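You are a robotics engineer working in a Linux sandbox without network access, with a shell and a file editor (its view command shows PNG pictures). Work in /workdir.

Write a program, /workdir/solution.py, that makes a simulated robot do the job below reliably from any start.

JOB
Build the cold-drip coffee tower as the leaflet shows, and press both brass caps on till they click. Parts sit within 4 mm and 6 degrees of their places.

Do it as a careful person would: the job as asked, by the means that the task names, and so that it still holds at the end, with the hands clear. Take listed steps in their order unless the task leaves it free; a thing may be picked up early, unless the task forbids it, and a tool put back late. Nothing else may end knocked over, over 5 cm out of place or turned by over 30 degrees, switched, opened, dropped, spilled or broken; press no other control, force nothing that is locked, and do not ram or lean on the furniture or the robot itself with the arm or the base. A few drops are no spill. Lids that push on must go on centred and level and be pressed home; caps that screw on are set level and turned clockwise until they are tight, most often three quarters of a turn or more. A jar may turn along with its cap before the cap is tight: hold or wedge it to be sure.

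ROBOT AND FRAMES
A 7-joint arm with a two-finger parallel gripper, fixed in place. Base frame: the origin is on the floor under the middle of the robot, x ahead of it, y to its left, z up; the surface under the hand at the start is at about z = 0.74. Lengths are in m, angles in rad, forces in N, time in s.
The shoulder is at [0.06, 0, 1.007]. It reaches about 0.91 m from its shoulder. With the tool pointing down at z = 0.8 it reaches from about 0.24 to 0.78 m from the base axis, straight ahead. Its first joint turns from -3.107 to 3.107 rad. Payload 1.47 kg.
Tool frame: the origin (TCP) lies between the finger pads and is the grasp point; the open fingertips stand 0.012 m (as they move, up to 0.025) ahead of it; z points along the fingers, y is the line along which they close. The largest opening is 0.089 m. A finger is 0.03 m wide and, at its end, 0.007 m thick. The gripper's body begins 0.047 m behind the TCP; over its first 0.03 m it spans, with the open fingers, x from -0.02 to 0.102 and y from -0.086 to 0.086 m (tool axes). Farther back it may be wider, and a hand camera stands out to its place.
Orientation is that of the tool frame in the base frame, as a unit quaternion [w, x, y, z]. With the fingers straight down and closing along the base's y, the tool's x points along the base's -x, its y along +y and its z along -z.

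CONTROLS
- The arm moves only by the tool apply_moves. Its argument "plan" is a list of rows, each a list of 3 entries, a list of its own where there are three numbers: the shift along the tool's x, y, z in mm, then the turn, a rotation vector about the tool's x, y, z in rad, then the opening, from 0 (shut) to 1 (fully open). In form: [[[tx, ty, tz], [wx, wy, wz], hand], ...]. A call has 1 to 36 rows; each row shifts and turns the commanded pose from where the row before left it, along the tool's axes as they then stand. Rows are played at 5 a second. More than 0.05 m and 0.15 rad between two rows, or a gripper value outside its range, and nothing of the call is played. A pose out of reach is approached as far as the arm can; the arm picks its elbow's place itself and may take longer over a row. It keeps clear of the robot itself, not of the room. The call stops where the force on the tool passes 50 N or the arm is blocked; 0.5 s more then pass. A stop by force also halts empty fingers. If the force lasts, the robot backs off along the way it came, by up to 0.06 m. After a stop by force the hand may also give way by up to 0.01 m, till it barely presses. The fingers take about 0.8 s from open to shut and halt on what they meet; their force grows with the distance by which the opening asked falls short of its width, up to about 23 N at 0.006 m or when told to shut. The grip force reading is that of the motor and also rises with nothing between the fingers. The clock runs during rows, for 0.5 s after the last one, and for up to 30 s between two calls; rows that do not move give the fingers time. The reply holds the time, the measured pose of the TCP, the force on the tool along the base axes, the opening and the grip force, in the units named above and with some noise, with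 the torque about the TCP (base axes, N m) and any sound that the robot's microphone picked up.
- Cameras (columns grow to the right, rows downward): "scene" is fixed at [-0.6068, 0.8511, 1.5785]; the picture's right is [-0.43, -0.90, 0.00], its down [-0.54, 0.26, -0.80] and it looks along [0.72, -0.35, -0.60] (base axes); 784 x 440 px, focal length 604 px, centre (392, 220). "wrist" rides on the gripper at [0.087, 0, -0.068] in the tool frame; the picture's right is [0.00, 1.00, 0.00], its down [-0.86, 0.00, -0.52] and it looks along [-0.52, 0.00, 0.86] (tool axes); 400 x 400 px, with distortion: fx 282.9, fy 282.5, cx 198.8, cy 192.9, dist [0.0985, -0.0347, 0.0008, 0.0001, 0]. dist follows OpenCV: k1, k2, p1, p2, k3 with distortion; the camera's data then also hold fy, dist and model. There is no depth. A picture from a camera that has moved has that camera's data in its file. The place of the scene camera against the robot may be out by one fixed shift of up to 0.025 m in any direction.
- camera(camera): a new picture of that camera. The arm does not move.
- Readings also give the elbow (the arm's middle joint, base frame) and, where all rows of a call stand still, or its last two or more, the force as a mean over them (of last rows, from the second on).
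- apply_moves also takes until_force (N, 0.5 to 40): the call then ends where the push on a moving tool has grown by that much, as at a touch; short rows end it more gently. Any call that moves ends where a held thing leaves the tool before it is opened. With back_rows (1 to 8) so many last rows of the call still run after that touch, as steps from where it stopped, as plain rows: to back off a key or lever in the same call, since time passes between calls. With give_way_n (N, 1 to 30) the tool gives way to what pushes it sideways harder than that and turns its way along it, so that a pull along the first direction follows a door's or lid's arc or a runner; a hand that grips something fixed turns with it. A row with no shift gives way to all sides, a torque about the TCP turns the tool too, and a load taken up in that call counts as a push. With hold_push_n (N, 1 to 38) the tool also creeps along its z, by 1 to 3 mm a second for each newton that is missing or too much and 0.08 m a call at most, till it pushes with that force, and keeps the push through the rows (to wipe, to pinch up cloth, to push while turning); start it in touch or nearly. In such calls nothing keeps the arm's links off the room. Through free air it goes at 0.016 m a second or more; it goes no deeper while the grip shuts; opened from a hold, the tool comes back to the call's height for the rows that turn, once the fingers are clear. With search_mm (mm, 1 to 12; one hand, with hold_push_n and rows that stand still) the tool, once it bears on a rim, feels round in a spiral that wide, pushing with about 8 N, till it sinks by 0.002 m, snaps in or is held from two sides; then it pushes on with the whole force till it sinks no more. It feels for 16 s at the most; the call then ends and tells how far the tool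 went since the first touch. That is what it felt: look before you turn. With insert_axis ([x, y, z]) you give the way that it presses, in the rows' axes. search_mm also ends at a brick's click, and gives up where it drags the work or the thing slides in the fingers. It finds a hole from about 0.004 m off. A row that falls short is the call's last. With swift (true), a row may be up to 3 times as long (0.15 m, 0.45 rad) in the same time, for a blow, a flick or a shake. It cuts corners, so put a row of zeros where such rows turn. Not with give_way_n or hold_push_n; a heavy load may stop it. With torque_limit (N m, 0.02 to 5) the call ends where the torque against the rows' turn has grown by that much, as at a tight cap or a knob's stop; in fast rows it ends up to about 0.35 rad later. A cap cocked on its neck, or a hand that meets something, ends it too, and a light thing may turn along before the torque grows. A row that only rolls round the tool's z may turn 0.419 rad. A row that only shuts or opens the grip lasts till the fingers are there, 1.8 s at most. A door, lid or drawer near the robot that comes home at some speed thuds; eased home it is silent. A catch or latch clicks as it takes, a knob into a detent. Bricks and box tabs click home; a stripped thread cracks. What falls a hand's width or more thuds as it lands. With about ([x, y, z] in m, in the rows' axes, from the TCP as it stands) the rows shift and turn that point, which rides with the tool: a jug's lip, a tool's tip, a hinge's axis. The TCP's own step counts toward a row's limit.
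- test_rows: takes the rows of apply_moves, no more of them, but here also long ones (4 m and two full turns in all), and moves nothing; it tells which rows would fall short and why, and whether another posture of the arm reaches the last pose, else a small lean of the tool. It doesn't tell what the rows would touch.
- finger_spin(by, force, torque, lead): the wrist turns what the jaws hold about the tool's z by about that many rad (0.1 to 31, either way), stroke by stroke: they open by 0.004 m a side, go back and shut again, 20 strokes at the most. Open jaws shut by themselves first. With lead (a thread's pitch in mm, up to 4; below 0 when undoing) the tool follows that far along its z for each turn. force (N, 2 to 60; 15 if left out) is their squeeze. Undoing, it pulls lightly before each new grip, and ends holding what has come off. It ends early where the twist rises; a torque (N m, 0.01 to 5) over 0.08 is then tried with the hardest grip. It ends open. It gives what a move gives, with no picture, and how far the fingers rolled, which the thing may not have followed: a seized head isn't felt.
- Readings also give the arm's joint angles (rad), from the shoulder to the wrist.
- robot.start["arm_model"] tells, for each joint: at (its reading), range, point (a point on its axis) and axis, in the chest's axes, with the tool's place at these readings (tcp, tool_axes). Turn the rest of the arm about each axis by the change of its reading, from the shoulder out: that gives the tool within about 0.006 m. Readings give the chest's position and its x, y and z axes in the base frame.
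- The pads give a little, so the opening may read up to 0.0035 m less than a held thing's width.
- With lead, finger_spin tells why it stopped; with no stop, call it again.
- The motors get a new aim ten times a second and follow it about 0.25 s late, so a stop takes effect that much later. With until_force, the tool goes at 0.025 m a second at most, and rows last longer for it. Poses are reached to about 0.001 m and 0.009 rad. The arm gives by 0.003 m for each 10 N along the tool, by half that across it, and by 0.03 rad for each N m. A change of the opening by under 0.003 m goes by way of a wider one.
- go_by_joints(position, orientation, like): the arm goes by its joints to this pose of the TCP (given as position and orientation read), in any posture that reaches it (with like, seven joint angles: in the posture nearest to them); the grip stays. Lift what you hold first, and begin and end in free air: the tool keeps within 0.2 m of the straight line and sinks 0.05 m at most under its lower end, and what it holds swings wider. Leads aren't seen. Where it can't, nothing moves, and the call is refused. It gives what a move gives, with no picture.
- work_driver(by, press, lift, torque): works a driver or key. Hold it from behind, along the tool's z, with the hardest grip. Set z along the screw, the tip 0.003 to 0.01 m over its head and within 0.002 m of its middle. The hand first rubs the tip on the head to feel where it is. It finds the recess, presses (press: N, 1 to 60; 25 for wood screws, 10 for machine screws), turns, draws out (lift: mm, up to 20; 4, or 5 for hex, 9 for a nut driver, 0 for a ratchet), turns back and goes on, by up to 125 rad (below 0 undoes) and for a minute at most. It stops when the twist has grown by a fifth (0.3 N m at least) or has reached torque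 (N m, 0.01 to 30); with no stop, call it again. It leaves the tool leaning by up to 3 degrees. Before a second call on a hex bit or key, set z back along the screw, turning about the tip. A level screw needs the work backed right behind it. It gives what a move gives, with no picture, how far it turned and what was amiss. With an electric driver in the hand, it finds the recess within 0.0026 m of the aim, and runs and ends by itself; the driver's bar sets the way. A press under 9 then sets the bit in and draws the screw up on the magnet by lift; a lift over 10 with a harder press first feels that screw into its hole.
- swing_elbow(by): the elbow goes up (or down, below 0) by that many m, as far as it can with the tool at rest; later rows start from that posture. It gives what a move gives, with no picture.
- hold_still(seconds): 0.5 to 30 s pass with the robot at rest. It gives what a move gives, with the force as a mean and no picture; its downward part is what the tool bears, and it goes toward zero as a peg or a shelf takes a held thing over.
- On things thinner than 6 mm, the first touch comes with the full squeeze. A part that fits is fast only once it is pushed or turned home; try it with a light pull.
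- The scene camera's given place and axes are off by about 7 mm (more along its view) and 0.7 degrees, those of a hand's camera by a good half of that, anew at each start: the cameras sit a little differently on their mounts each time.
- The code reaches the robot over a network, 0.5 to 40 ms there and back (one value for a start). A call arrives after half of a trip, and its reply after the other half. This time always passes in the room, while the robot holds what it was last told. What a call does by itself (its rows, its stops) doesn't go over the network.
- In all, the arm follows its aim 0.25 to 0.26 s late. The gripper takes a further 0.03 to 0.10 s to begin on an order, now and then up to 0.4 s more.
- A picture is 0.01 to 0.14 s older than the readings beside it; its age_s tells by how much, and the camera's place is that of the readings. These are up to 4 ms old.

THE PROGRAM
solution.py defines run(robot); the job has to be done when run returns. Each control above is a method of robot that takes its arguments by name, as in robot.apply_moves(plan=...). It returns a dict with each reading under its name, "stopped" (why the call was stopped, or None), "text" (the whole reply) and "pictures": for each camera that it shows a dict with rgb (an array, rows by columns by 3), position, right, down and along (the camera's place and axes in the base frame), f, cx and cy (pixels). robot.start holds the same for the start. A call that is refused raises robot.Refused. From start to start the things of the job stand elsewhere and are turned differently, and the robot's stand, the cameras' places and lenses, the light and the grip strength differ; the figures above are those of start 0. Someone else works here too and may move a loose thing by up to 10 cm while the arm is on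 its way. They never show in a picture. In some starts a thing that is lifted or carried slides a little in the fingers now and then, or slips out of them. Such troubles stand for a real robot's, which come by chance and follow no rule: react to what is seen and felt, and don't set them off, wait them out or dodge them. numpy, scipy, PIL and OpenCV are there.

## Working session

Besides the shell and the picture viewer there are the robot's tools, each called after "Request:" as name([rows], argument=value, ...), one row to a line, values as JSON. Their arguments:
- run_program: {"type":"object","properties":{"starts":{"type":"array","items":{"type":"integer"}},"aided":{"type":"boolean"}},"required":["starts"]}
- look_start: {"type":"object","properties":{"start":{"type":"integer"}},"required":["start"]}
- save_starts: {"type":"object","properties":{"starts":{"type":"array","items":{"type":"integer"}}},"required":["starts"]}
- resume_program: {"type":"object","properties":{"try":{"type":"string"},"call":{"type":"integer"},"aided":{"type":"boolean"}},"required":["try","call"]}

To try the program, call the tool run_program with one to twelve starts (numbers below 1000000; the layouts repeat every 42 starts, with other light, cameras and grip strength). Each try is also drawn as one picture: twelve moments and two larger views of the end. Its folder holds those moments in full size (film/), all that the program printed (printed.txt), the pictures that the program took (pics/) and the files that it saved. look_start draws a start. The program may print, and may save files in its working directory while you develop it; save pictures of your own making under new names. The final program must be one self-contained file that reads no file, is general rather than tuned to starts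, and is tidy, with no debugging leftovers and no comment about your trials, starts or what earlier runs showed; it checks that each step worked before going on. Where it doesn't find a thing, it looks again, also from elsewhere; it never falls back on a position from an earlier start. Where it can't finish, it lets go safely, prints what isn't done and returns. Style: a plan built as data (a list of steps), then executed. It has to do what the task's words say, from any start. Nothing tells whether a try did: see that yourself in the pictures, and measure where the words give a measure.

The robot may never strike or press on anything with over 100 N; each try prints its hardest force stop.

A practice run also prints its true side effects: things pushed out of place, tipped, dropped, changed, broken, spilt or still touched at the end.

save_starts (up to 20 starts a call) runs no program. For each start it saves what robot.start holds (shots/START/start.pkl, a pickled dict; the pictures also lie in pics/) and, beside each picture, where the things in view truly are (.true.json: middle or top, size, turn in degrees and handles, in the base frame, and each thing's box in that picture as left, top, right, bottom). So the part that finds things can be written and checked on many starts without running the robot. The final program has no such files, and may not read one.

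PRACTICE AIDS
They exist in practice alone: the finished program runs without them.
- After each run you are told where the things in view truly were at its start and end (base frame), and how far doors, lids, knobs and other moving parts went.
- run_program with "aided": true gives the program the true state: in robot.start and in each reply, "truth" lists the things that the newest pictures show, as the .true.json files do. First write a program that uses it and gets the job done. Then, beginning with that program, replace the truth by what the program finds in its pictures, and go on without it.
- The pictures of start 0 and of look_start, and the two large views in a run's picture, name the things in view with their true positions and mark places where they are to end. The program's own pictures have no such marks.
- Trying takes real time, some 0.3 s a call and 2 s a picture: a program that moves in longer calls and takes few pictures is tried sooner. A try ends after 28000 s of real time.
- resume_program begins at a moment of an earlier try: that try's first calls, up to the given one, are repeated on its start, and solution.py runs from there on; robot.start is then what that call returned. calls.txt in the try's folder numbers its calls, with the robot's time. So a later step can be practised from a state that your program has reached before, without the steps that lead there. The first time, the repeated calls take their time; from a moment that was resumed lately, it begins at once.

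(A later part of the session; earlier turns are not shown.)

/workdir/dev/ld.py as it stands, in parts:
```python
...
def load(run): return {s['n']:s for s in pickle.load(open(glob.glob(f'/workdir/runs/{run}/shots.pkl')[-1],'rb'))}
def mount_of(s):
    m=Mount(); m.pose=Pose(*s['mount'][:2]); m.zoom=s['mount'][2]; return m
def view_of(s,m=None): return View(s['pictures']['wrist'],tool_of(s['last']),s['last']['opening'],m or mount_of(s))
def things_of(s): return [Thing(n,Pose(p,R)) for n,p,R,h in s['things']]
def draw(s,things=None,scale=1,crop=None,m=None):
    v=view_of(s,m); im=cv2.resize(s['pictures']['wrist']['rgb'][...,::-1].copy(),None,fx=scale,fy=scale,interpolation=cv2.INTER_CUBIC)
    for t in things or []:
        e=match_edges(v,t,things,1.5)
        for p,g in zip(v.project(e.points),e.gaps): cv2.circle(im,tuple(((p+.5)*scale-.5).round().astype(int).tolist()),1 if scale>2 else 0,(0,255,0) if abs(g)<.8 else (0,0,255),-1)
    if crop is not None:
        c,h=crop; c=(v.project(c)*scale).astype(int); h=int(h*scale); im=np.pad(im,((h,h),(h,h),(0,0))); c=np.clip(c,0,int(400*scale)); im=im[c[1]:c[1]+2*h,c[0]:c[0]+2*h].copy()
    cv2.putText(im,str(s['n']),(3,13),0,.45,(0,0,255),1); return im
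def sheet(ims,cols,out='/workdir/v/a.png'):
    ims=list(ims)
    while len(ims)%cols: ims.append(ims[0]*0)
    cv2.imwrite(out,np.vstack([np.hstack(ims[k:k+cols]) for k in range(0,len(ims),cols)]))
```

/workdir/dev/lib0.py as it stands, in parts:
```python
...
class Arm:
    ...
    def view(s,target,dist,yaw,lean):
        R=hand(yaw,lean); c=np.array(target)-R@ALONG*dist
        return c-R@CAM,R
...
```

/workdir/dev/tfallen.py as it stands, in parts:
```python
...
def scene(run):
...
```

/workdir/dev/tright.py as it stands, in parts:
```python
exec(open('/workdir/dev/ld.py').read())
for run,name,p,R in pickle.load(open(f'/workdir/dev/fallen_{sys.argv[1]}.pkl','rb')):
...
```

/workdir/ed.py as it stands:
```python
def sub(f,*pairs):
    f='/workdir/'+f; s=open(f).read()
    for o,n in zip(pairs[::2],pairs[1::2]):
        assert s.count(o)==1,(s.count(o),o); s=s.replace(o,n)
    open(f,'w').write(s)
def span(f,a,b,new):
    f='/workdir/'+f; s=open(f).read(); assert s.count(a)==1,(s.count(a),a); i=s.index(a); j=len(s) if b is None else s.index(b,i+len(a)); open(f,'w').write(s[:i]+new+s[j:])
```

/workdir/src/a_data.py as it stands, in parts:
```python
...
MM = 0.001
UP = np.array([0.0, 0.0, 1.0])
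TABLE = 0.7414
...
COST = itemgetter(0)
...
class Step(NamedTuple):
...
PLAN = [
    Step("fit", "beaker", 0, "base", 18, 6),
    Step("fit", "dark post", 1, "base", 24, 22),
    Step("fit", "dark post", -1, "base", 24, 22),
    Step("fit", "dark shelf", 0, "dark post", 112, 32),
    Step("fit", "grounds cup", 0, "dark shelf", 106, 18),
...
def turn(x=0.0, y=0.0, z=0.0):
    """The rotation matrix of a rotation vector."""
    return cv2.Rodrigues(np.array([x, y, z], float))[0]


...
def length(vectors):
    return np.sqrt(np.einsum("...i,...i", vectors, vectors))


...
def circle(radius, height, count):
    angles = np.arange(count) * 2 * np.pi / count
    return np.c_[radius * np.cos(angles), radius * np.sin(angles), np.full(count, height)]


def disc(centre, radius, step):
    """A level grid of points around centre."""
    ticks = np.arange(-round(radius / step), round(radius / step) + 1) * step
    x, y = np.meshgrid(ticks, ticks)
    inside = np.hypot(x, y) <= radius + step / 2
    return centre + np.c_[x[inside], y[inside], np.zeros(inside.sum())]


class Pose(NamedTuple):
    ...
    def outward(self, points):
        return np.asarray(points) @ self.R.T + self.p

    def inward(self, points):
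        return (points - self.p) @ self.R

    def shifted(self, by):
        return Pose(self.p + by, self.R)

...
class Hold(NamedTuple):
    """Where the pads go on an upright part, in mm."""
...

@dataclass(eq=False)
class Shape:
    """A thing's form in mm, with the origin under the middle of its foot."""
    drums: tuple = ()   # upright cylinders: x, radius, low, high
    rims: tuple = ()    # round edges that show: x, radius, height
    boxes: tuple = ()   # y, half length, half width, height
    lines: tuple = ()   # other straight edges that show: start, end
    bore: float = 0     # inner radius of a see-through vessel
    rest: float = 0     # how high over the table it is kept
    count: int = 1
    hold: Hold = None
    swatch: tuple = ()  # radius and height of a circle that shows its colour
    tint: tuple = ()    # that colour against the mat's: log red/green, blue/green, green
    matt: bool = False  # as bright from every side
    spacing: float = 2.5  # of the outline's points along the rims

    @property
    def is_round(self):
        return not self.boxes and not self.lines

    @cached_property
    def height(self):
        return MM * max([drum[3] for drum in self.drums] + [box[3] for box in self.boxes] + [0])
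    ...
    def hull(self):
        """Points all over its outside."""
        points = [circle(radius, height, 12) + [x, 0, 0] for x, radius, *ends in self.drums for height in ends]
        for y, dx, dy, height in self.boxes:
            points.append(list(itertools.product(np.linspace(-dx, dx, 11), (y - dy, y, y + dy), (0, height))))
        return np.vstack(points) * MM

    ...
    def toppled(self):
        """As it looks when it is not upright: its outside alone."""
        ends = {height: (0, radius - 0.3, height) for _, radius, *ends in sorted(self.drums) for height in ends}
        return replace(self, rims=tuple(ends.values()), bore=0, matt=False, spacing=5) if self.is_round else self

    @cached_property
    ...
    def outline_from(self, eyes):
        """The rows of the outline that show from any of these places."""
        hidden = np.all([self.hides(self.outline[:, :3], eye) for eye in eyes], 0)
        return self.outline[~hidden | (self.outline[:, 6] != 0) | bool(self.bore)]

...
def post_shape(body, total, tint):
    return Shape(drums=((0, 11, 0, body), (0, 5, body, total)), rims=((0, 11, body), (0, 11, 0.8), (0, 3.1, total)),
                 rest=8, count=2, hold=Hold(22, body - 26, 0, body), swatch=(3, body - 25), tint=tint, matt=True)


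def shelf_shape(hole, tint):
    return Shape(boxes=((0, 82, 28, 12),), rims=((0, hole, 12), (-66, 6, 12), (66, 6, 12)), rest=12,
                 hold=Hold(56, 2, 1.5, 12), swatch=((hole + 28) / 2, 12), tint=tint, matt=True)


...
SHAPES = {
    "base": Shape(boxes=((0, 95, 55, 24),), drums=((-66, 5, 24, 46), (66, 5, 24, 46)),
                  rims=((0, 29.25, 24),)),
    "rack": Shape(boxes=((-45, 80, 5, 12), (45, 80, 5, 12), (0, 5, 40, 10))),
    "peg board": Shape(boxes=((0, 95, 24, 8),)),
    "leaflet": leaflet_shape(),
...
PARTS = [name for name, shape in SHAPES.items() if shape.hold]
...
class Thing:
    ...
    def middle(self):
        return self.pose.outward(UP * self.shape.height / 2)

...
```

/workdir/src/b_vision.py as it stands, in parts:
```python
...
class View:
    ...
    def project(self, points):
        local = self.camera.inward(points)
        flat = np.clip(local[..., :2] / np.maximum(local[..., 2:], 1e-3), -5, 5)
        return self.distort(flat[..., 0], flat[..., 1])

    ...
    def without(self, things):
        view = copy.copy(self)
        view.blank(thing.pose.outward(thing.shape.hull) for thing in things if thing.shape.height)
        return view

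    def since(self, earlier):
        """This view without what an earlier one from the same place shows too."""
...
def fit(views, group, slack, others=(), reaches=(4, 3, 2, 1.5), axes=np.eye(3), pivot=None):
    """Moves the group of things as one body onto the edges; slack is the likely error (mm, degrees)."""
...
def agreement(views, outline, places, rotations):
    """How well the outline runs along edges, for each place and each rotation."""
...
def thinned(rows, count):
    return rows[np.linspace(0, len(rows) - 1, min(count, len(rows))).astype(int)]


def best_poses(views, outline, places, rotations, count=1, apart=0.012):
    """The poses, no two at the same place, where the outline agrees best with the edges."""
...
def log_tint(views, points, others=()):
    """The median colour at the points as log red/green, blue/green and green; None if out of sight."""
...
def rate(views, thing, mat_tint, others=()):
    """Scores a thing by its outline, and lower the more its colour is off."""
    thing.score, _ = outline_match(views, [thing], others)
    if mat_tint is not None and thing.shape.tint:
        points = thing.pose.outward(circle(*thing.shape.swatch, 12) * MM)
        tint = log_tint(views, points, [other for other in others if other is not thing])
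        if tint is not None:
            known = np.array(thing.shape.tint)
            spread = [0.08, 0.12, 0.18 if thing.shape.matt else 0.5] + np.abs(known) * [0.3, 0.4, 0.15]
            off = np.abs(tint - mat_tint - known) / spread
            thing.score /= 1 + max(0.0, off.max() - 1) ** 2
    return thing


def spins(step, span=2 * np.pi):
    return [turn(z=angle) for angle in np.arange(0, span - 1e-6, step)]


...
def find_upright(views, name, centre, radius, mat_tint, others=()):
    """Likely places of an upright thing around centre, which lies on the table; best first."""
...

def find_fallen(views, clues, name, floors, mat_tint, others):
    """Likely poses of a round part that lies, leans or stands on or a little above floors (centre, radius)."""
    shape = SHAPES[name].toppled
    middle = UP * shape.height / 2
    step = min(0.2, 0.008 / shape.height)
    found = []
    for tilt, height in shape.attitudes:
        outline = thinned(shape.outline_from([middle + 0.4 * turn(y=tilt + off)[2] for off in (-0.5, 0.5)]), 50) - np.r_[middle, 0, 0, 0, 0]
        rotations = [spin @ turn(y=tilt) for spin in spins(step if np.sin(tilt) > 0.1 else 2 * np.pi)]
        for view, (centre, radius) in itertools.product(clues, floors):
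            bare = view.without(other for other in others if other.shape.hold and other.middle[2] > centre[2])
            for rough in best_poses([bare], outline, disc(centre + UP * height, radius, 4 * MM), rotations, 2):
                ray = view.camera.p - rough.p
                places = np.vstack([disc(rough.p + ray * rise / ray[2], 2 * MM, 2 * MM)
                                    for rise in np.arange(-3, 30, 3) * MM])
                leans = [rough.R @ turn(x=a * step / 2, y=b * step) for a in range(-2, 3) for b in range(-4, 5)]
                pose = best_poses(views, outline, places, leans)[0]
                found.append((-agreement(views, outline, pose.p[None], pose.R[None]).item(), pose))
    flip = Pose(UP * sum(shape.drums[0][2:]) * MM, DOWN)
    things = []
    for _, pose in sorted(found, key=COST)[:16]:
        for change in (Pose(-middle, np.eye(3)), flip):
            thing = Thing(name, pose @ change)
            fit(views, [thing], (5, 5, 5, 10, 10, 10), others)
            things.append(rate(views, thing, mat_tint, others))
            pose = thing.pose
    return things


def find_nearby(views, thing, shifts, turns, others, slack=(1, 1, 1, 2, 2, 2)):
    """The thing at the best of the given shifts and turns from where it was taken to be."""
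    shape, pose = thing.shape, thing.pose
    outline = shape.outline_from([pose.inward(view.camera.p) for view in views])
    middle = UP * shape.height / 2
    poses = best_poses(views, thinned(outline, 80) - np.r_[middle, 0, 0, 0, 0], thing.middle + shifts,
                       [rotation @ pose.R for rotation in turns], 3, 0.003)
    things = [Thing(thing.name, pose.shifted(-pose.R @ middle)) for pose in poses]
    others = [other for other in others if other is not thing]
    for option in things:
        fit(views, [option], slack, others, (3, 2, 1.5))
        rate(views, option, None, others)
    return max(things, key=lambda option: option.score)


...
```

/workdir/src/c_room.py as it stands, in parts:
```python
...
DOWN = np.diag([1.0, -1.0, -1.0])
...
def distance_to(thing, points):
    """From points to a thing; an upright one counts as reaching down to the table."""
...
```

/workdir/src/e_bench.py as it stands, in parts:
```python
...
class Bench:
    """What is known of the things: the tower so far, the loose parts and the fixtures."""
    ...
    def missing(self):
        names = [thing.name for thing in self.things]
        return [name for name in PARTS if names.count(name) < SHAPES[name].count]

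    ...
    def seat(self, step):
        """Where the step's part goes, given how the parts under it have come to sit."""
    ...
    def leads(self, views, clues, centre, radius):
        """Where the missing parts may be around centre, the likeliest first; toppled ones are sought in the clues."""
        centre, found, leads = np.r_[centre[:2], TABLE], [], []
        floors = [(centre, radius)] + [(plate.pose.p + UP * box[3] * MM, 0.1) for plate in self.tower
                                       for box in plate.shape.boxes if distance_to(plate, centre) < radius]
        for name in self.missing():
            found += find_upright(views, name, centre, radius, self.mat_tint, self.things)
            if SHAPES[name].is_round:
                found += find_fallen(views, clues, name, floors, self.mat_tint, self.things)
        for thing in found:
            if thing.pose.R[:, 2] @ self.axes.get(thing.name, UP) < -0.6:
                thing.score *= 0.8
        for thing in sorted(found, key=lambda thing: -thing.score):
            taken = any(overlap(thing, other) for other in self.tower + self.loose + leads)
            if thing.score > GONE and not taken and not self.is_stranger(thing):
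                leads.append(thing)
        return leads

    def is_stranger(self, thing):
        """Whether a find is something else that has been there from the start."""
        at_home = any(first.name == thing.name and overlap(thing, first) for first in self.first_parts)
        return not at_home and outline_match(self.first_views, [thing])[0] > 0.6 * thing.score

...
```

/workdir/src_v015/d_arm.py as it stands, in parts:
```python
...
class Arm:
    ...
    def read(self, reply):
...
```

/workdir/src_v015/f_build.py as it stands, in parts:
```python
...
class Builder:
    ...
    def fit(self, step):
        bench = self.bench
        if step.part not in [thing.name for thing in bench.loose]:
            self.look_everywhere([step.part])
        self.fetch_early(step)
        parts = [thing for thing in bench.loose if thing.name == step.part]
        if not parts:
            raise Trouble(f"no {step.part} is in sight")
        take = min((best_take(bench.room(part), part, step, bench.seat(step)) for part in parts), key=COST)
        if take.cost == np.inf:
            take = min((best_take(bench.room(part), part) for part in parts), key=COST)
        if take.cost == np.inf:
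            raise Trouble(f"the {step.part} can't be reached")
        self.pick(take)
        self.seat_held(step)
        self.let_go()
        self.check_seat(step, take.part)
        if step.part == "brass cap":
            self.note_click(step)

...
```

View /workdir/v/a.png

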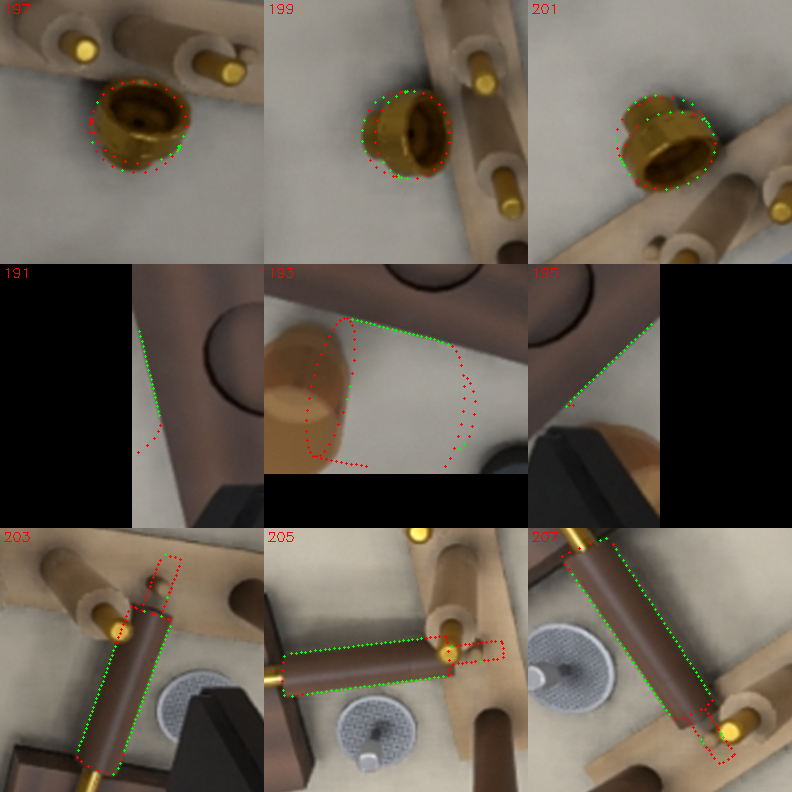

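View /workdir/v/b.png

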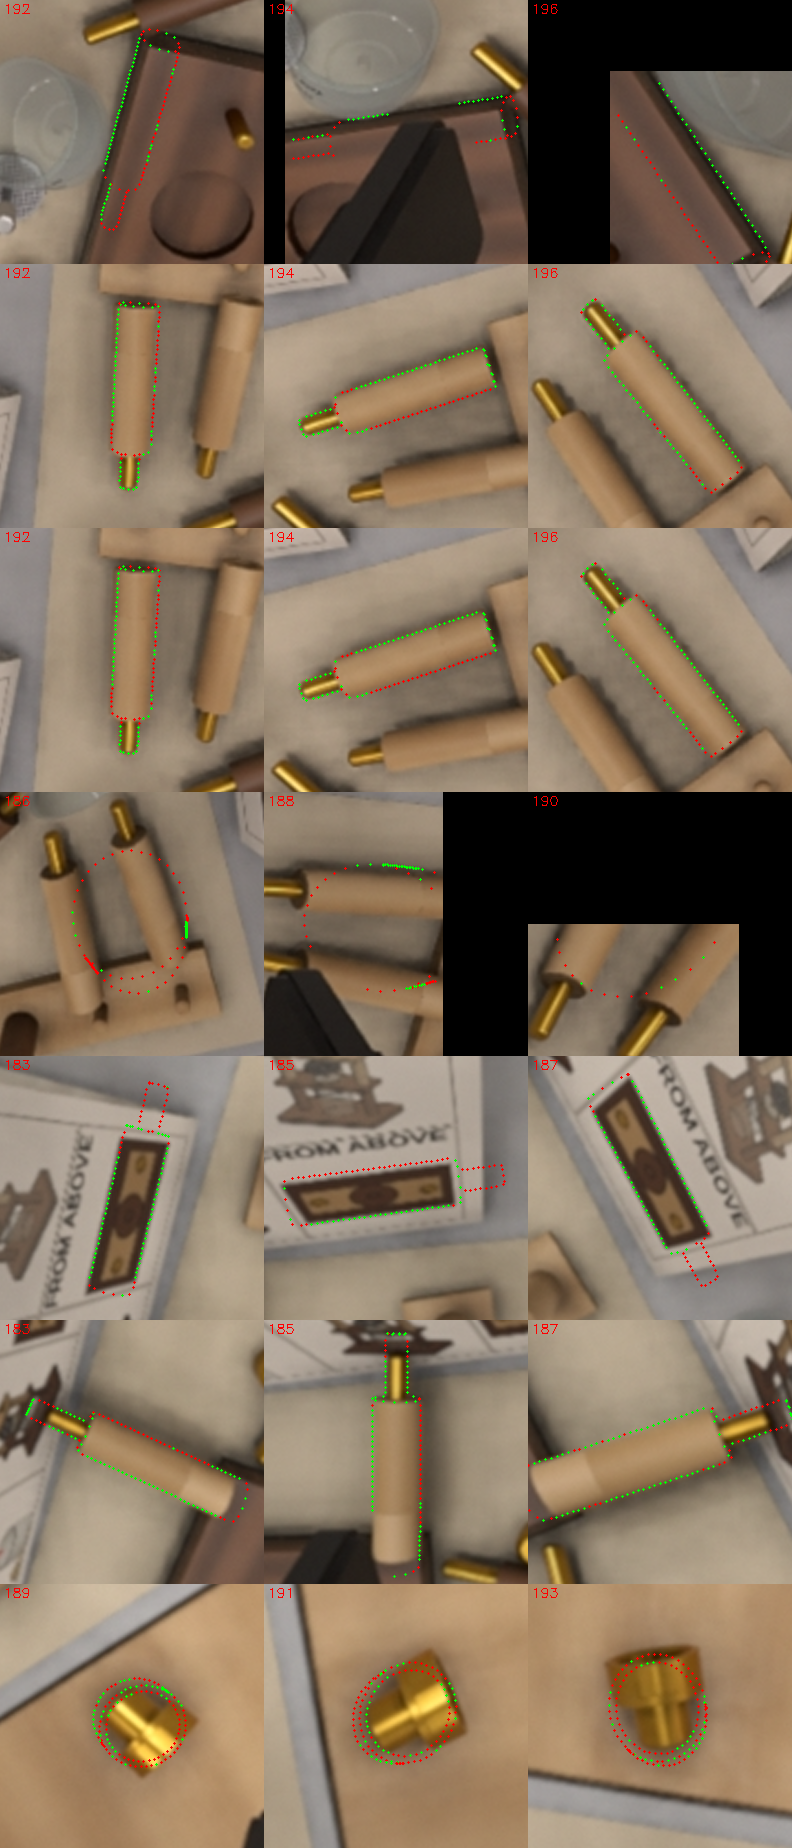

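```bash
cd /workdir && cat > /tmp/t.py <<'E'
__name__='x'; exec(open('/workdir/dev/tfallen.py').read())
G=[(r,Thing(n,Pose(p,R))) for f in 'ab' for r,n,p,R in pickle.load(open(f'/workdir/dev/fallen_{f}.pkl','rb'))]
for n in PARTS:
    if SHAPES[n].is_round: print(n,[(round(np.degrees(a)),round(h*1000)) for a,h in SHAPES[n].attitudes])
ims=[]
for run in dict(G):
    A,V,old,known,F,mat=scene(run)
    for r,g in G:
        if r!=run: continue
        c=g.middle; k=min(range(8,len(V),3),key=lambda k:sum(length(v.project(c)-200) for v in V[k:k+3])); W=V[k:k+3]; sh=SHAPES[g.name]
        if g.name=='dripper':
            x=min(F,key=lambda x:length(x['centre']-c)); o=[]
            for R in spins(.1):
                R=R@turn(y=np.radians(x['tilt'])); t=Thing(g.name,Pose(x['centre']-R[:,2]*.018,R)); fit(W,[t],(1,1,1,1,1,5)); o.append(rate(W,t,None))
            g=max(o,key=lambda t:t.score); print(g.score,(g.middle-x['centre'])*1000,x); ims+=[draw(A[i],[g],4,(c,32),V[0].mount) for i in range(k,k+3)]
        f=lambda p:log_tint(W,g.pose.outward(p),known)-mat
        print(run,g.name,sh.tint,f(circle(*sh.swatch,12)*MM),f((sh.hull+UP*sh.height/2)/2),f(circle(2*MM,sh.height-.01,12)) if 'post' in g.name else '')
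sheet(ims,6)
E
python /tmp/t.py
```

```text
beaker [(0, 39), (90, 28), (180, 39)]
dark post [(0, 60), (90, 11), (180, 60)]
pale post [(0, 51), (90, 11), (180, 51)]
grounds cup [(0, 27), (66, 29), (90, 28), (180, 27)]
mesh filter [(0, 15), (122, 13), (180, 15)]
drip ring [(0, 8), (90, 28), (180, 8)]
brass cap [(0, 8), (90, 11), (132, 11), (180, 8)]
dripper [(0, 18), (67, 18), (90, 21), (180, 18)]
water flask [(0, 37), (47, 37), (90, 29), (180, 37)]
flask lid [(0, 14), (56, 29), (90, 29), (141, 17), (180, 14)]
014_start1 beaker (-0.1, 0.12, -0.15) [-0.12  0.11  0.03] [-0.11  0.11  0.01] 
0.6914285714285714 [ 0.19 -0.54 -0.04] {'name': 'dripper', 'centre': [0.503, 0.297, 0.761], 'size': [0.042, 0.042, 0.036], 'yaw': 147.0, 'tilt': 57, 'foot_top_z': [0.733, 0.789]}
014_start1 dripper (0.19, -0.9, -0.3) [ 0.52 -1.41 -1.79] [ 0.27 -1.1  -0.8 ] 
014_start1 water flask (-0.09, 0.1, -0.15) [-0.13  0.12 -0.08] [-0.12  0.12 -0.07] 
014_start2 dark post (0.2, -0.12, -1.0) [ 0.18 -0.04 -0.88] [ 0.18 -0.11 -0.86] [ 0.14 -0.66 -0.17]
0.6739130434782609 [-0.21 -0.08  0.07] {'name': 'dripper', 'centre': [0.279, 0.357, 0.76], 'size': [0.042, 0.042, 0.036], 'yaw': -13.0, 'tilt': 66, 'foot_top_z': [0.727, 0.792]}
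014_start2 dripper (0.19, -0.9, -0.3) [ 0.29 -1.13 -0.98] [ 0.27 -1.07 -0.89] 
014_start2 water flask (-0.09, 0.1, -0.15) [-0.1   0.1  -0.06] [-0.1   0.1  -0.04] 
013_start8 pale post (0.15, -0.19, -0.42) [ 0.09 -0.12 -0.04] [ 0.1  -0.13 -0.08] [ 0.17 -0.77 -0.33]
013_start9 beaker (-0.1, 0.12, -0.15) [-0.11  0.1  -0.11] [-0.11  0.1  -0.12] 
014_start3 dark post (0.2, -0.12, -1.0) [ 0.26 -0.16 -0.81] [ 0.24 -0.2  -0.89] [ 0.2  -0.51 -0.87]
014_start3 pale post (0.15, -0.19, -0.42) [ 0.15 -0.2  -0.19] [ 0.14 -0.21 -0.19] [ 0.19 -0.81 -0.29]
014_start3 pale post (0.15, -0.19, -0.42) [ 0.11 -0.17 -0.1 ] [ 0.11 -0.17 -0.1 ] [ 0.12 -0.7  -0.14]
014_start3 water flask (-0.09, 0.1, -0.15) [-0.1   0.09 -0.26] [-0.1   0.09 -0.26] 
014_start11 beaker (-0.1, 0.12, -0.15) [-0.1   0.11  0.05] [-0.1   0.1   0.03] 
014_start11 pale post (0.15, -0.19, -0.42) [ 0.11 -0.17 -0.12] [ 0.11 -0.17 -0.12] [ 0.16 -0.77 -0.13]
014_start11 dark post (0.2, -0.12, -1.0) [ 0.24 -0.13 -0.74] [ 0.24 -0.18 -0.73] [ 0.17 -0.78 -0.27]
0.7061855670103093 [-0.17 -0.16  0.01] {'name': 'dripper', 'centre': [0.543, 0.204, 0.758], 'size': [0.042, 0.042, 0.036], 'yaw': -97.0, 'tilt': 66, 'foot_top_z': [0.724, 0.793]}
014_start11 dripper (0.19, -0.9, -0.3) [ 0.22 -0.96 -0.3 ] [ 0.22 -0.94 -0.36] 
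0.6839378238341969 [ 0.42  0.23 -0.08] {'name': 'dripper', 'centre': [0.658, 0.506, 0.758], 'size': [0.042, 0.042, 0.036], 'yaw': -134.0, 'tilt': 66, 'foot_top_z': [0.726, 0.791]}
013_start14 dripper (0.19, -0.9, -0.3) [ 0.24 -1.02 -0.64] [ 0.24 -1.04 -0.59] 
```

View /workdir/v/a.png

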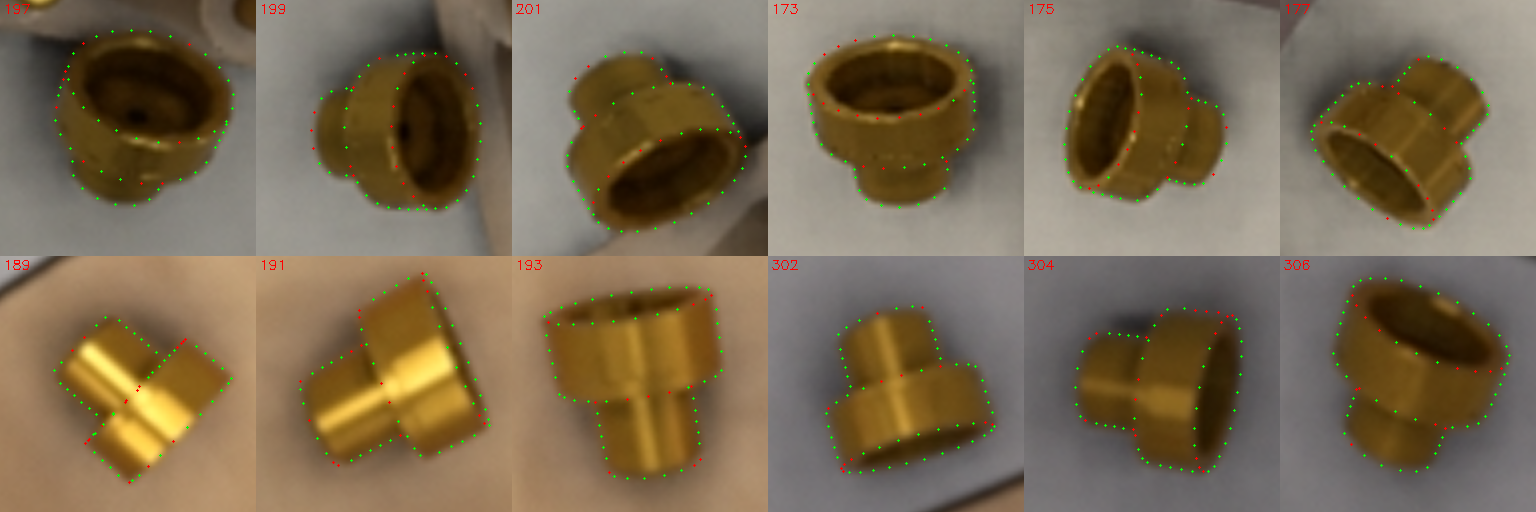

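```bash
cd /workdir && python - <<'E'
from ed import *
sub('src/a_data.py',
'''@dataclass(eq=False)
class Shape:''','''class Swatch(NamedTuple):
    """A circle around a part's axis, in mm, that shows one of its colours."""
    radius: float
    height: float
    tint: tuple         # against the mat's: log red/green, blue/green, green
    matt: bool = False  # as bright from every side


@dataclass(eq=False)
class Shape:''',
'''    swatch: tuple = ()  # radius and height of a circle that shows its colour
    tint: tuple = ()    # that colour against the mat's: log red/green, blue/green, green
    matt: bool = False  # as bright from every side
''','''    swatches: tuple = ()
''',
'''        ends = {height: (0, radius - 0.3, height) for _, radius, *ends in sorted(self.drums) for height in ends}
        return replace(self, rims=tuple(ends.values()), bore=0, matt=False, spacing=5) if self.is_round else self
''','''        if not self.is_round:
            return self
        rims = {height: (0, radius - 0.3, height) for _, radius, *ends in sorted(self.drums) for height in ends}
        body = self.swatches[0]._replace(height=self.height / 2 / MM, matt=False)
        return replace(self, rims=tuple(rims.values()), bore=0, swatches=(body, *self.swatches[1:]), spacing=4)
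''',
'''        points = [circle(radius, height, 12) + [x, 0, 0] for x, radius, *ends in self.drums for height in ends]
''','''        points = [circle(radius, height, 12) + [x, 0, 0] for x, radius, low, high in self.drums
                  for height in np.linspace(low, high, 2 + int((high - low) / 40))]
''',
'''hold=Hold(22, body - 26, 0, body), swatch=(3, body - 25), tint=tint, matt=True)''',
'''hold=Hold(22, body - 26, 0, body),
                 swatches=(Swatch(3, body - 25, tint, True), Swatch(2, total - 10, (0.17, -0.7, -0.3))))''',
'swatch=((hole + 28) / 2, 12), tint=tint, matt=True)','swatches=(Swatch((hole + 28) / 2, 12, tint, True),))')
import re
s=open('src/a_data.py').read()
s=re.sub(r'swatch=\((\d+), (\d+)\), tint=(\(.*?\))\)',r'swatches=(Swatch(\1, \2, \3),))',s); open('src/a_data.py','w').write(s)
span('src/b_vision.py','    if mat_tint is not None and thing.shape.tint:','    return thing\n\n\ndef spins','''    for swatch in thing.shape.swatches if mat_tint is not None else ():
        points = thing.pose.outward(circle(swatch.radius, swatch.height, 12) * MM)
        tint = log_tint(views, points, [other for other in others if other is not thing])
        if tint is not None:
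            spread = [0.08, 0.12, 0.18 if swatch.matt else 0.5] + np.abs(swatch.tint) * [0.3, 0.4, 0.15]
            off = np.abs(tint - mat_tint - swatch.tint) / spread
            thing.score /= 1 + max(0.0, off.max() - 1) ** 2
''')
span('src/b_vision.py','def find_fallen','def find_nearby','''def centred_outline(shape, eyes, count):
    """Some rows of the outline, as seen from the eyes, with the origin in the shape's middle."""
    return thinned(shape.outline_from(eyes), count) - np.r_[UP * shape.height / 2, 0, 0, 0, 0]


def thing_about(name, middle):
    """The thing whose middle has this pose."""
    return Thing(name, middle.shifted(-middle.R[:, 2] * SHAPES[name].height / 2))


def find_fallen(views, clues, name, floors, mat_tint, others):
    """Likely poses of a round part that lies, leans or stands on floors, each given by centre and radius."""
    shape = SHAPES[name].toppled
    step = min(0.2, 0.008 / shape.height)
    flat, propped = [], []
    for (tilt, height), (centre, radius), clue in itertools.product(shape.attitudes, floors, clues):
        eyes = [UP * shape.height / 2 + 0.4 * turn(y=tilt + off)[2] for off in (-0.5, 0.5)]
        outline = centred_outline(shape, eyes, 50)
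        rotations = [spin @ turn(y=tilt) for spin in spins(step if np.sin(tilt) > 0.1 else 2 * np.pi)]
        places = disc(centre + UP * height, radius, np.clip(radius / 20, 2 * MM, 4 * MM))
        for rough in best_poses([clue], outline, places, rotations, 2):
            ray = clue.camera.p - rough.p
            for found, rises, leans in ((flat, [0], [0]), (propped, range(-3, 30, 3), range(-4, 5))):
                places = np.vstack([disc(rough.p + ray * rise * MM / ray[2], 2 * MM, 2 * MM) for rise in rises])
                turns = [turn(z=a * step / 2) @ rough.R @ turn(y=b * step) for a in range(-2, 3) for b in leans]
                pose = best_poses(views, outline, places, turns)[0]
                found.append((-agreement(views, outline, pose.p[None], pose.R[None]).item(), pose))
    things = []
    for found, slack in ((flat, (5, 5, 0.1, 0.1, 0.1, 10)), (propped, (5, 5, 5, 10, 10, 10))):
        for _, pose in sorted(found, key=COST)[:10]:
            along = pose.p + np.outer(np.arange(-0.5, 0.5, 0.02) * shape.height, pose.R[:, 2])
            for axes in (pose.R, pose.R @ DOWN):
                eyes = [thing_about(name, Pose(pose.p, axes)).pose.inward(view.camera.p) for view in views]
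                thing = thing_about(name, best_poses(views, centred_outline(shape, eyes, 150), along, [axes])[0])
                fit(views, [thing], slack, others)
                things.append(rate(views, thing, mat_tint, others))
    return things


''')
span('src/b_vision.py','    shape, pose = thing.shape, thing.pose\n    outline = shape.outline_from','    others = [other for other in others if other is not thing]\n    for option','''    outline = centred_outline(thing.shape, [thing.pose.inward(view.camera.p) for view in views], 80)
    poses = best_poses(views, outline, thing.middle + shifts, [rotation @ thing.pose.R for rotation in turns], 3, 0.003)
    things = [thing_about(thing.name, pose) for pose in poses]
''')
span('src/e_bench.py','        for name in self.missing():\n            found += find_up','        for thing in sorted(found','''        clues = [clue.without(self.loose) for clue in clues]
        for name in self.missing():
            found += find_upright(views, name, centre, radius, self.mat_tint, self.things)
            if SHAPES[name].is_round:
                found += map(self.weigh, find_fallen(views, clues, name, floors, self.mat_tint, self.things))
''')
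sub('src/e_bench.py','    def is_stranger','''    def weigh(self, thing):
        """Scores a find lower if it floats, is sunk into something, or has turned end for end."""
        points = thing.pose.outward(thing.shape.hull)
        gap = min(points[:, 2].min() - TABLE, *(distance_to(other, points).min() for other in self.things))
        thing.score *= np.interp(gap / MM, (-9, -3.5, 1.5, 5), (0, 1, 1, 0.75))
        thing.score *= np.interp(thing.pose.R[:, 2] @ self.axes.get(thing.name, UP), (-0.9, -0.5), (0.8, 1))
        return thing

    def is_stranger''')
E
cat > dev/tleads.py <<'E'
__name__='x'; exec(open('/workdir/dev/tfallen.py').read())
ims=[]
for run in sys.argv[2:]:
    A,V,old,known,F,mat=scene(run)
    b=Bench(known[0]); b.loose=[t for t in known if t.name in PARTS]; b.fixtures=[t for t in known[1:] if t.name not in PARTS]; b.mat_tint=mat; b.first_views=old
    clues=[v.since(min(old,key=lambda o:length(o.camera.p-v.camera.p))) for v in V[:8]]
    G=[Thing(n,Pose(p,R)) for f in 'ab' for r,n,p,R in pickle.load(open(f'/workdir/dev/fallen_{f}.pkl','rb')) if r==run]; up=b.loose
    for x in F:
        c=np.array(x['centre']); k=min(range(8,len(V),3),key=lambda k:sum(length(v.project(c)-200) for v in V[k:k+3])); W=V[k:k+3]
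        b.missing=lambda:[x['name']]
        g=min(G,key=lambda t:length(t.middle-c)); t0=time.time(); b.loose=up+[t for t in G if t is not g]
        D=lambda L:' | '.join(f'{t.score:.2f} d{length(t.middle-c)*1000:.0f} t{np.degrees(t.pose.tilt):.0f} dot{t.pose.R[:,2]@g.pose.R[:,2]:.1f}' for t in L)
        L=b.leads(W,W,c+[.02,.01,0],.04); t=L[0] if L else g; t1=time.time()
        print(run,x['name'],x['tilt'],'LOCAL',D(L[:2]),round(t1-t0),'  GLOBAL',D(b.leads(V[:8],clues,b.base.pose.p,.45)[:3]),round(time.time()-t1),flush=True)
        if t.score<.5 or length(t.middle-c)>.003: ims+=[draw(A[i],[t],2.2,(t.middle,60),V[0].mount) for i in range(k,k+3)]
if ims: sheet(ims,3,f'/workdir/v/{sys.argv[1]}.png')
E
export OMP_NUM_THREADS=1 OPENBLAS_NUM_THREADS=1
(python dev/tleads.py a 014_start1 014_start2 013_start8 013_start9 > /tmp/a.txt 2>&1 &  python dev/tleads.py b 014_start3 014_start11 013_start14 > /tmp/b.txt 2>&1; wait); cat /tmp/a.txt /tmp/b.txt
```

```text
014_start1 beaker 90 LOCAL 0.77 d1 t90 dot1.0 2   GLOBAL 0.75 d1 t90 dot1.0 25
014_start1 dripper 57 LOCAL 0.68 d1 t58 dot1.0 3   GLOBAL 0.67 d1 t58 dot1.0 31
014_start1 water flask 90 LOCAL 0.71 d0 t87 dot1.0 | 0.26 d46 t38 dot0.3 4   GLOBAL 0.57 d2 t90 dot1.0 42
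014_start2 dark post 84 LOCAL 0.40 d36 t91 dot-1.0 2   GLOBAL 0.74 d0 t83 dot1.0 | 0.61 d32 t97 dot-1.0 35
014_start2 dripper 66 LOCAL 0.69 d1 t69 dot1.0 3   GLOBAL 0.68 d0 t67 dot1.0 31
014_start2 water flask 90 LOCAL 0.70 d1 t90 dot1.0 3   GLOBAL 0.26 d22 t42 dot-0.5 43
013_start8 pale post 90 LOCAL 0.77 d1 t90 dot1.0 | 0.42 d22 t90 dot-1.0 2   GLOBAL 0.54 d2 t91 dot1.0 | 0.32 d445 t109 dot0.4 | 0.31 d22 t86 dot-1.0 28
013_start9 beaker 90 LOCAL 0.70 d0 t91 dot-1.0 2   GLOBAL 0.77 d0 t91 dot-1.0 24
014_start3 dark post 90 LOCAL 0.63 d6 t94 dot1.0 | 0.34 d12 t90 dot1.0 3   GLOBAL 0.80 d1 t91 dot1.0 | 0.38 d32 t91 dot-1.0 36
014_start3 pale post 96 LOCAL 0.47 d3 t90 dot1.0 | 0.32 d22 t90 dot-1.0 3   GLOBAL 0.70 d1 t97 dot1.0 | 0.50 d22 t84 dot-1.0 | 0.33 d511 t1 dot-0.0 33
014_start3 pale post 90 LOCAL 0.52 d3 t90 dot1.0 | 0.36 d22 t90 dot-1.0 3   GLOBAL 0.59 d1 t90 dot1.0 | 0.42 d22 t90 dot-1.0 | 0.33 d481 t1 dot-0.0 31
014_start3 water flask 45 LOCAL 0.67 d0 t47 dot1.0 3   GLOBAL 0.66 d1 t44 dot1.0 41
014_start11 beaker 90 LOCAL 0.67 d1 t90 dot1.0 2   GLOBAL 0.63 d1 t91 dot1.0 26
014_start11 pale post 95 LOCAL 0.61 d4 t97 dot1.0 | 0.32 d24 t82 dot-1.0 3   GLOBAL 0.39 d2 t95 dot1.0 | 0.24 d22 t87 dot-1.0 32
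014_start11 dark post 97 LOCAL 0.72 d4 t96 dot1.0 | 0.52 d32 t83 dot-1.0 2   GLOBAL 0.66 d2 t96 dot1.0 | 0.47 d32 t83 dot-1.0 | 0.23 d162 t90 dot0.3 33
014_start11 dripper 66 LOCAL 0.67 d2 t67 dot-0.0 2   GLOBAL 0.22 d2 t180 dot-0.9 25
013_start14 dripper 66 LOCAL 0.62 d2 t67 dot1.0 2   GLOBAL 0.50 d3 t68 dot1.0 24
```

```bash
cd /workdir && cat > /tmp/t.py <<'E'
exec(open('/workdir/dev/ld.py').read())
FIT=[s for s in PLAN if s.action=='fit']; R={}
for run in '012_start6 012_start13 013_start4 013_start8 013_start15 013_start11 013_start14'.split():
    L=list(load(run).values()); f=[s for s in L if s['step']][0]; m=mount_of(f)
    mat=log_tint([view_of(s,m) for s in L if not s['step']],things_of(f)[0].pose.outward(np.vstack([circle(r,0,40) for r in (.115,.13,.145)])))
    for s in L:
        if s['who'].startswith('check_seat'):
            th=things_of(s); b=Bench(th[0]); v=view_of(s); k=FIT.index(Step(*s['step'])); b.fitted=dict(zip(FIT[:k],th[1:]))
            for j in (k,k+1):
                if j==len(FIT): continue
                h=find_nearby([v],Thing(FIT[j].part,b.seat(FIT[j])),disc(0,3*MM,MM),[np.eye(3)],b.things,(1,1,.05,0,0,1)); a=h.score
                R.setdefault(FIT[j].part,[[],[]])[j-k].append('%.0f/%.0f'%(100*a,100*rate([v],h,mat,b.things).score)); b.fitted[FIT[j]]=h
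for n,(a,c) in R.items(): print(n,' '.join(sorted(a)[:7]),' EMPTY',' '.join(sorted(c,key=lambda x:-int(x.split('/')[0]))[:6]))
E
python /tmp/t.py
```

```text
beaker 90/90 91/91 91/91 91/91 91/91 92/92 93/93  EMPTY 
dark post 36/36 46/42 48/48 54/54 56/56 57/57 59/59  EMPTY 15/4 11/11 9/1 9/1 9/6 9/2
dark shelf 81/81 82/63 82/80 84/84 86/82 91/91 91/91  EMPTY 21/21 20/20 18/16 13/5 9/7 7/2
grounds cup 63/63 66/66 69/69 74/74 74/74 74/74 75/75  EMPTY 14/14 13/10 12/12 12/10 11/11 11/9
mesh filter 54/54 67/67 70/70 73/73 78/78 81/81 81/81  EMPTY 39/15 39/13 38/14 31/14 30/11 25/10
drip ring 82/82 86/86 86/86 88/88 90/90 92/92 93/93  EMPTY 34/34 32/15 31/31 28/27 28/11 27/9
pale post 59/59 63/61 67/67 69/69 75/75 77/77 77/77  EMPTY 19/11 13/9 13/13 12/8 12/9 10/2
pale shelf 79/74 89/89 89/89 92/88 92/92 95/95  EMPTY 31/29 21/3 11/11 10/1 7/7 6/1
brass cap 67/67 72/72 72/72 75/75 76/76 76/76 81/81  EMPTY 27/21 25/21 24/24 23/19 22/16 20/16
dripper 76/76 77/77 81/81 85/85 87/85  EMPTY 15/10 11/8 8/5 7/5 6/4 5/4
water flask 68/68 74/74 75/75 77/77 79/79  EMPTY 25/2 23/3 20/2 19/10 19/2
flask lid 64/64 65/65 67/67 75/75  EMPTY 32/22 32/22 26/20 26/18 23/17
```

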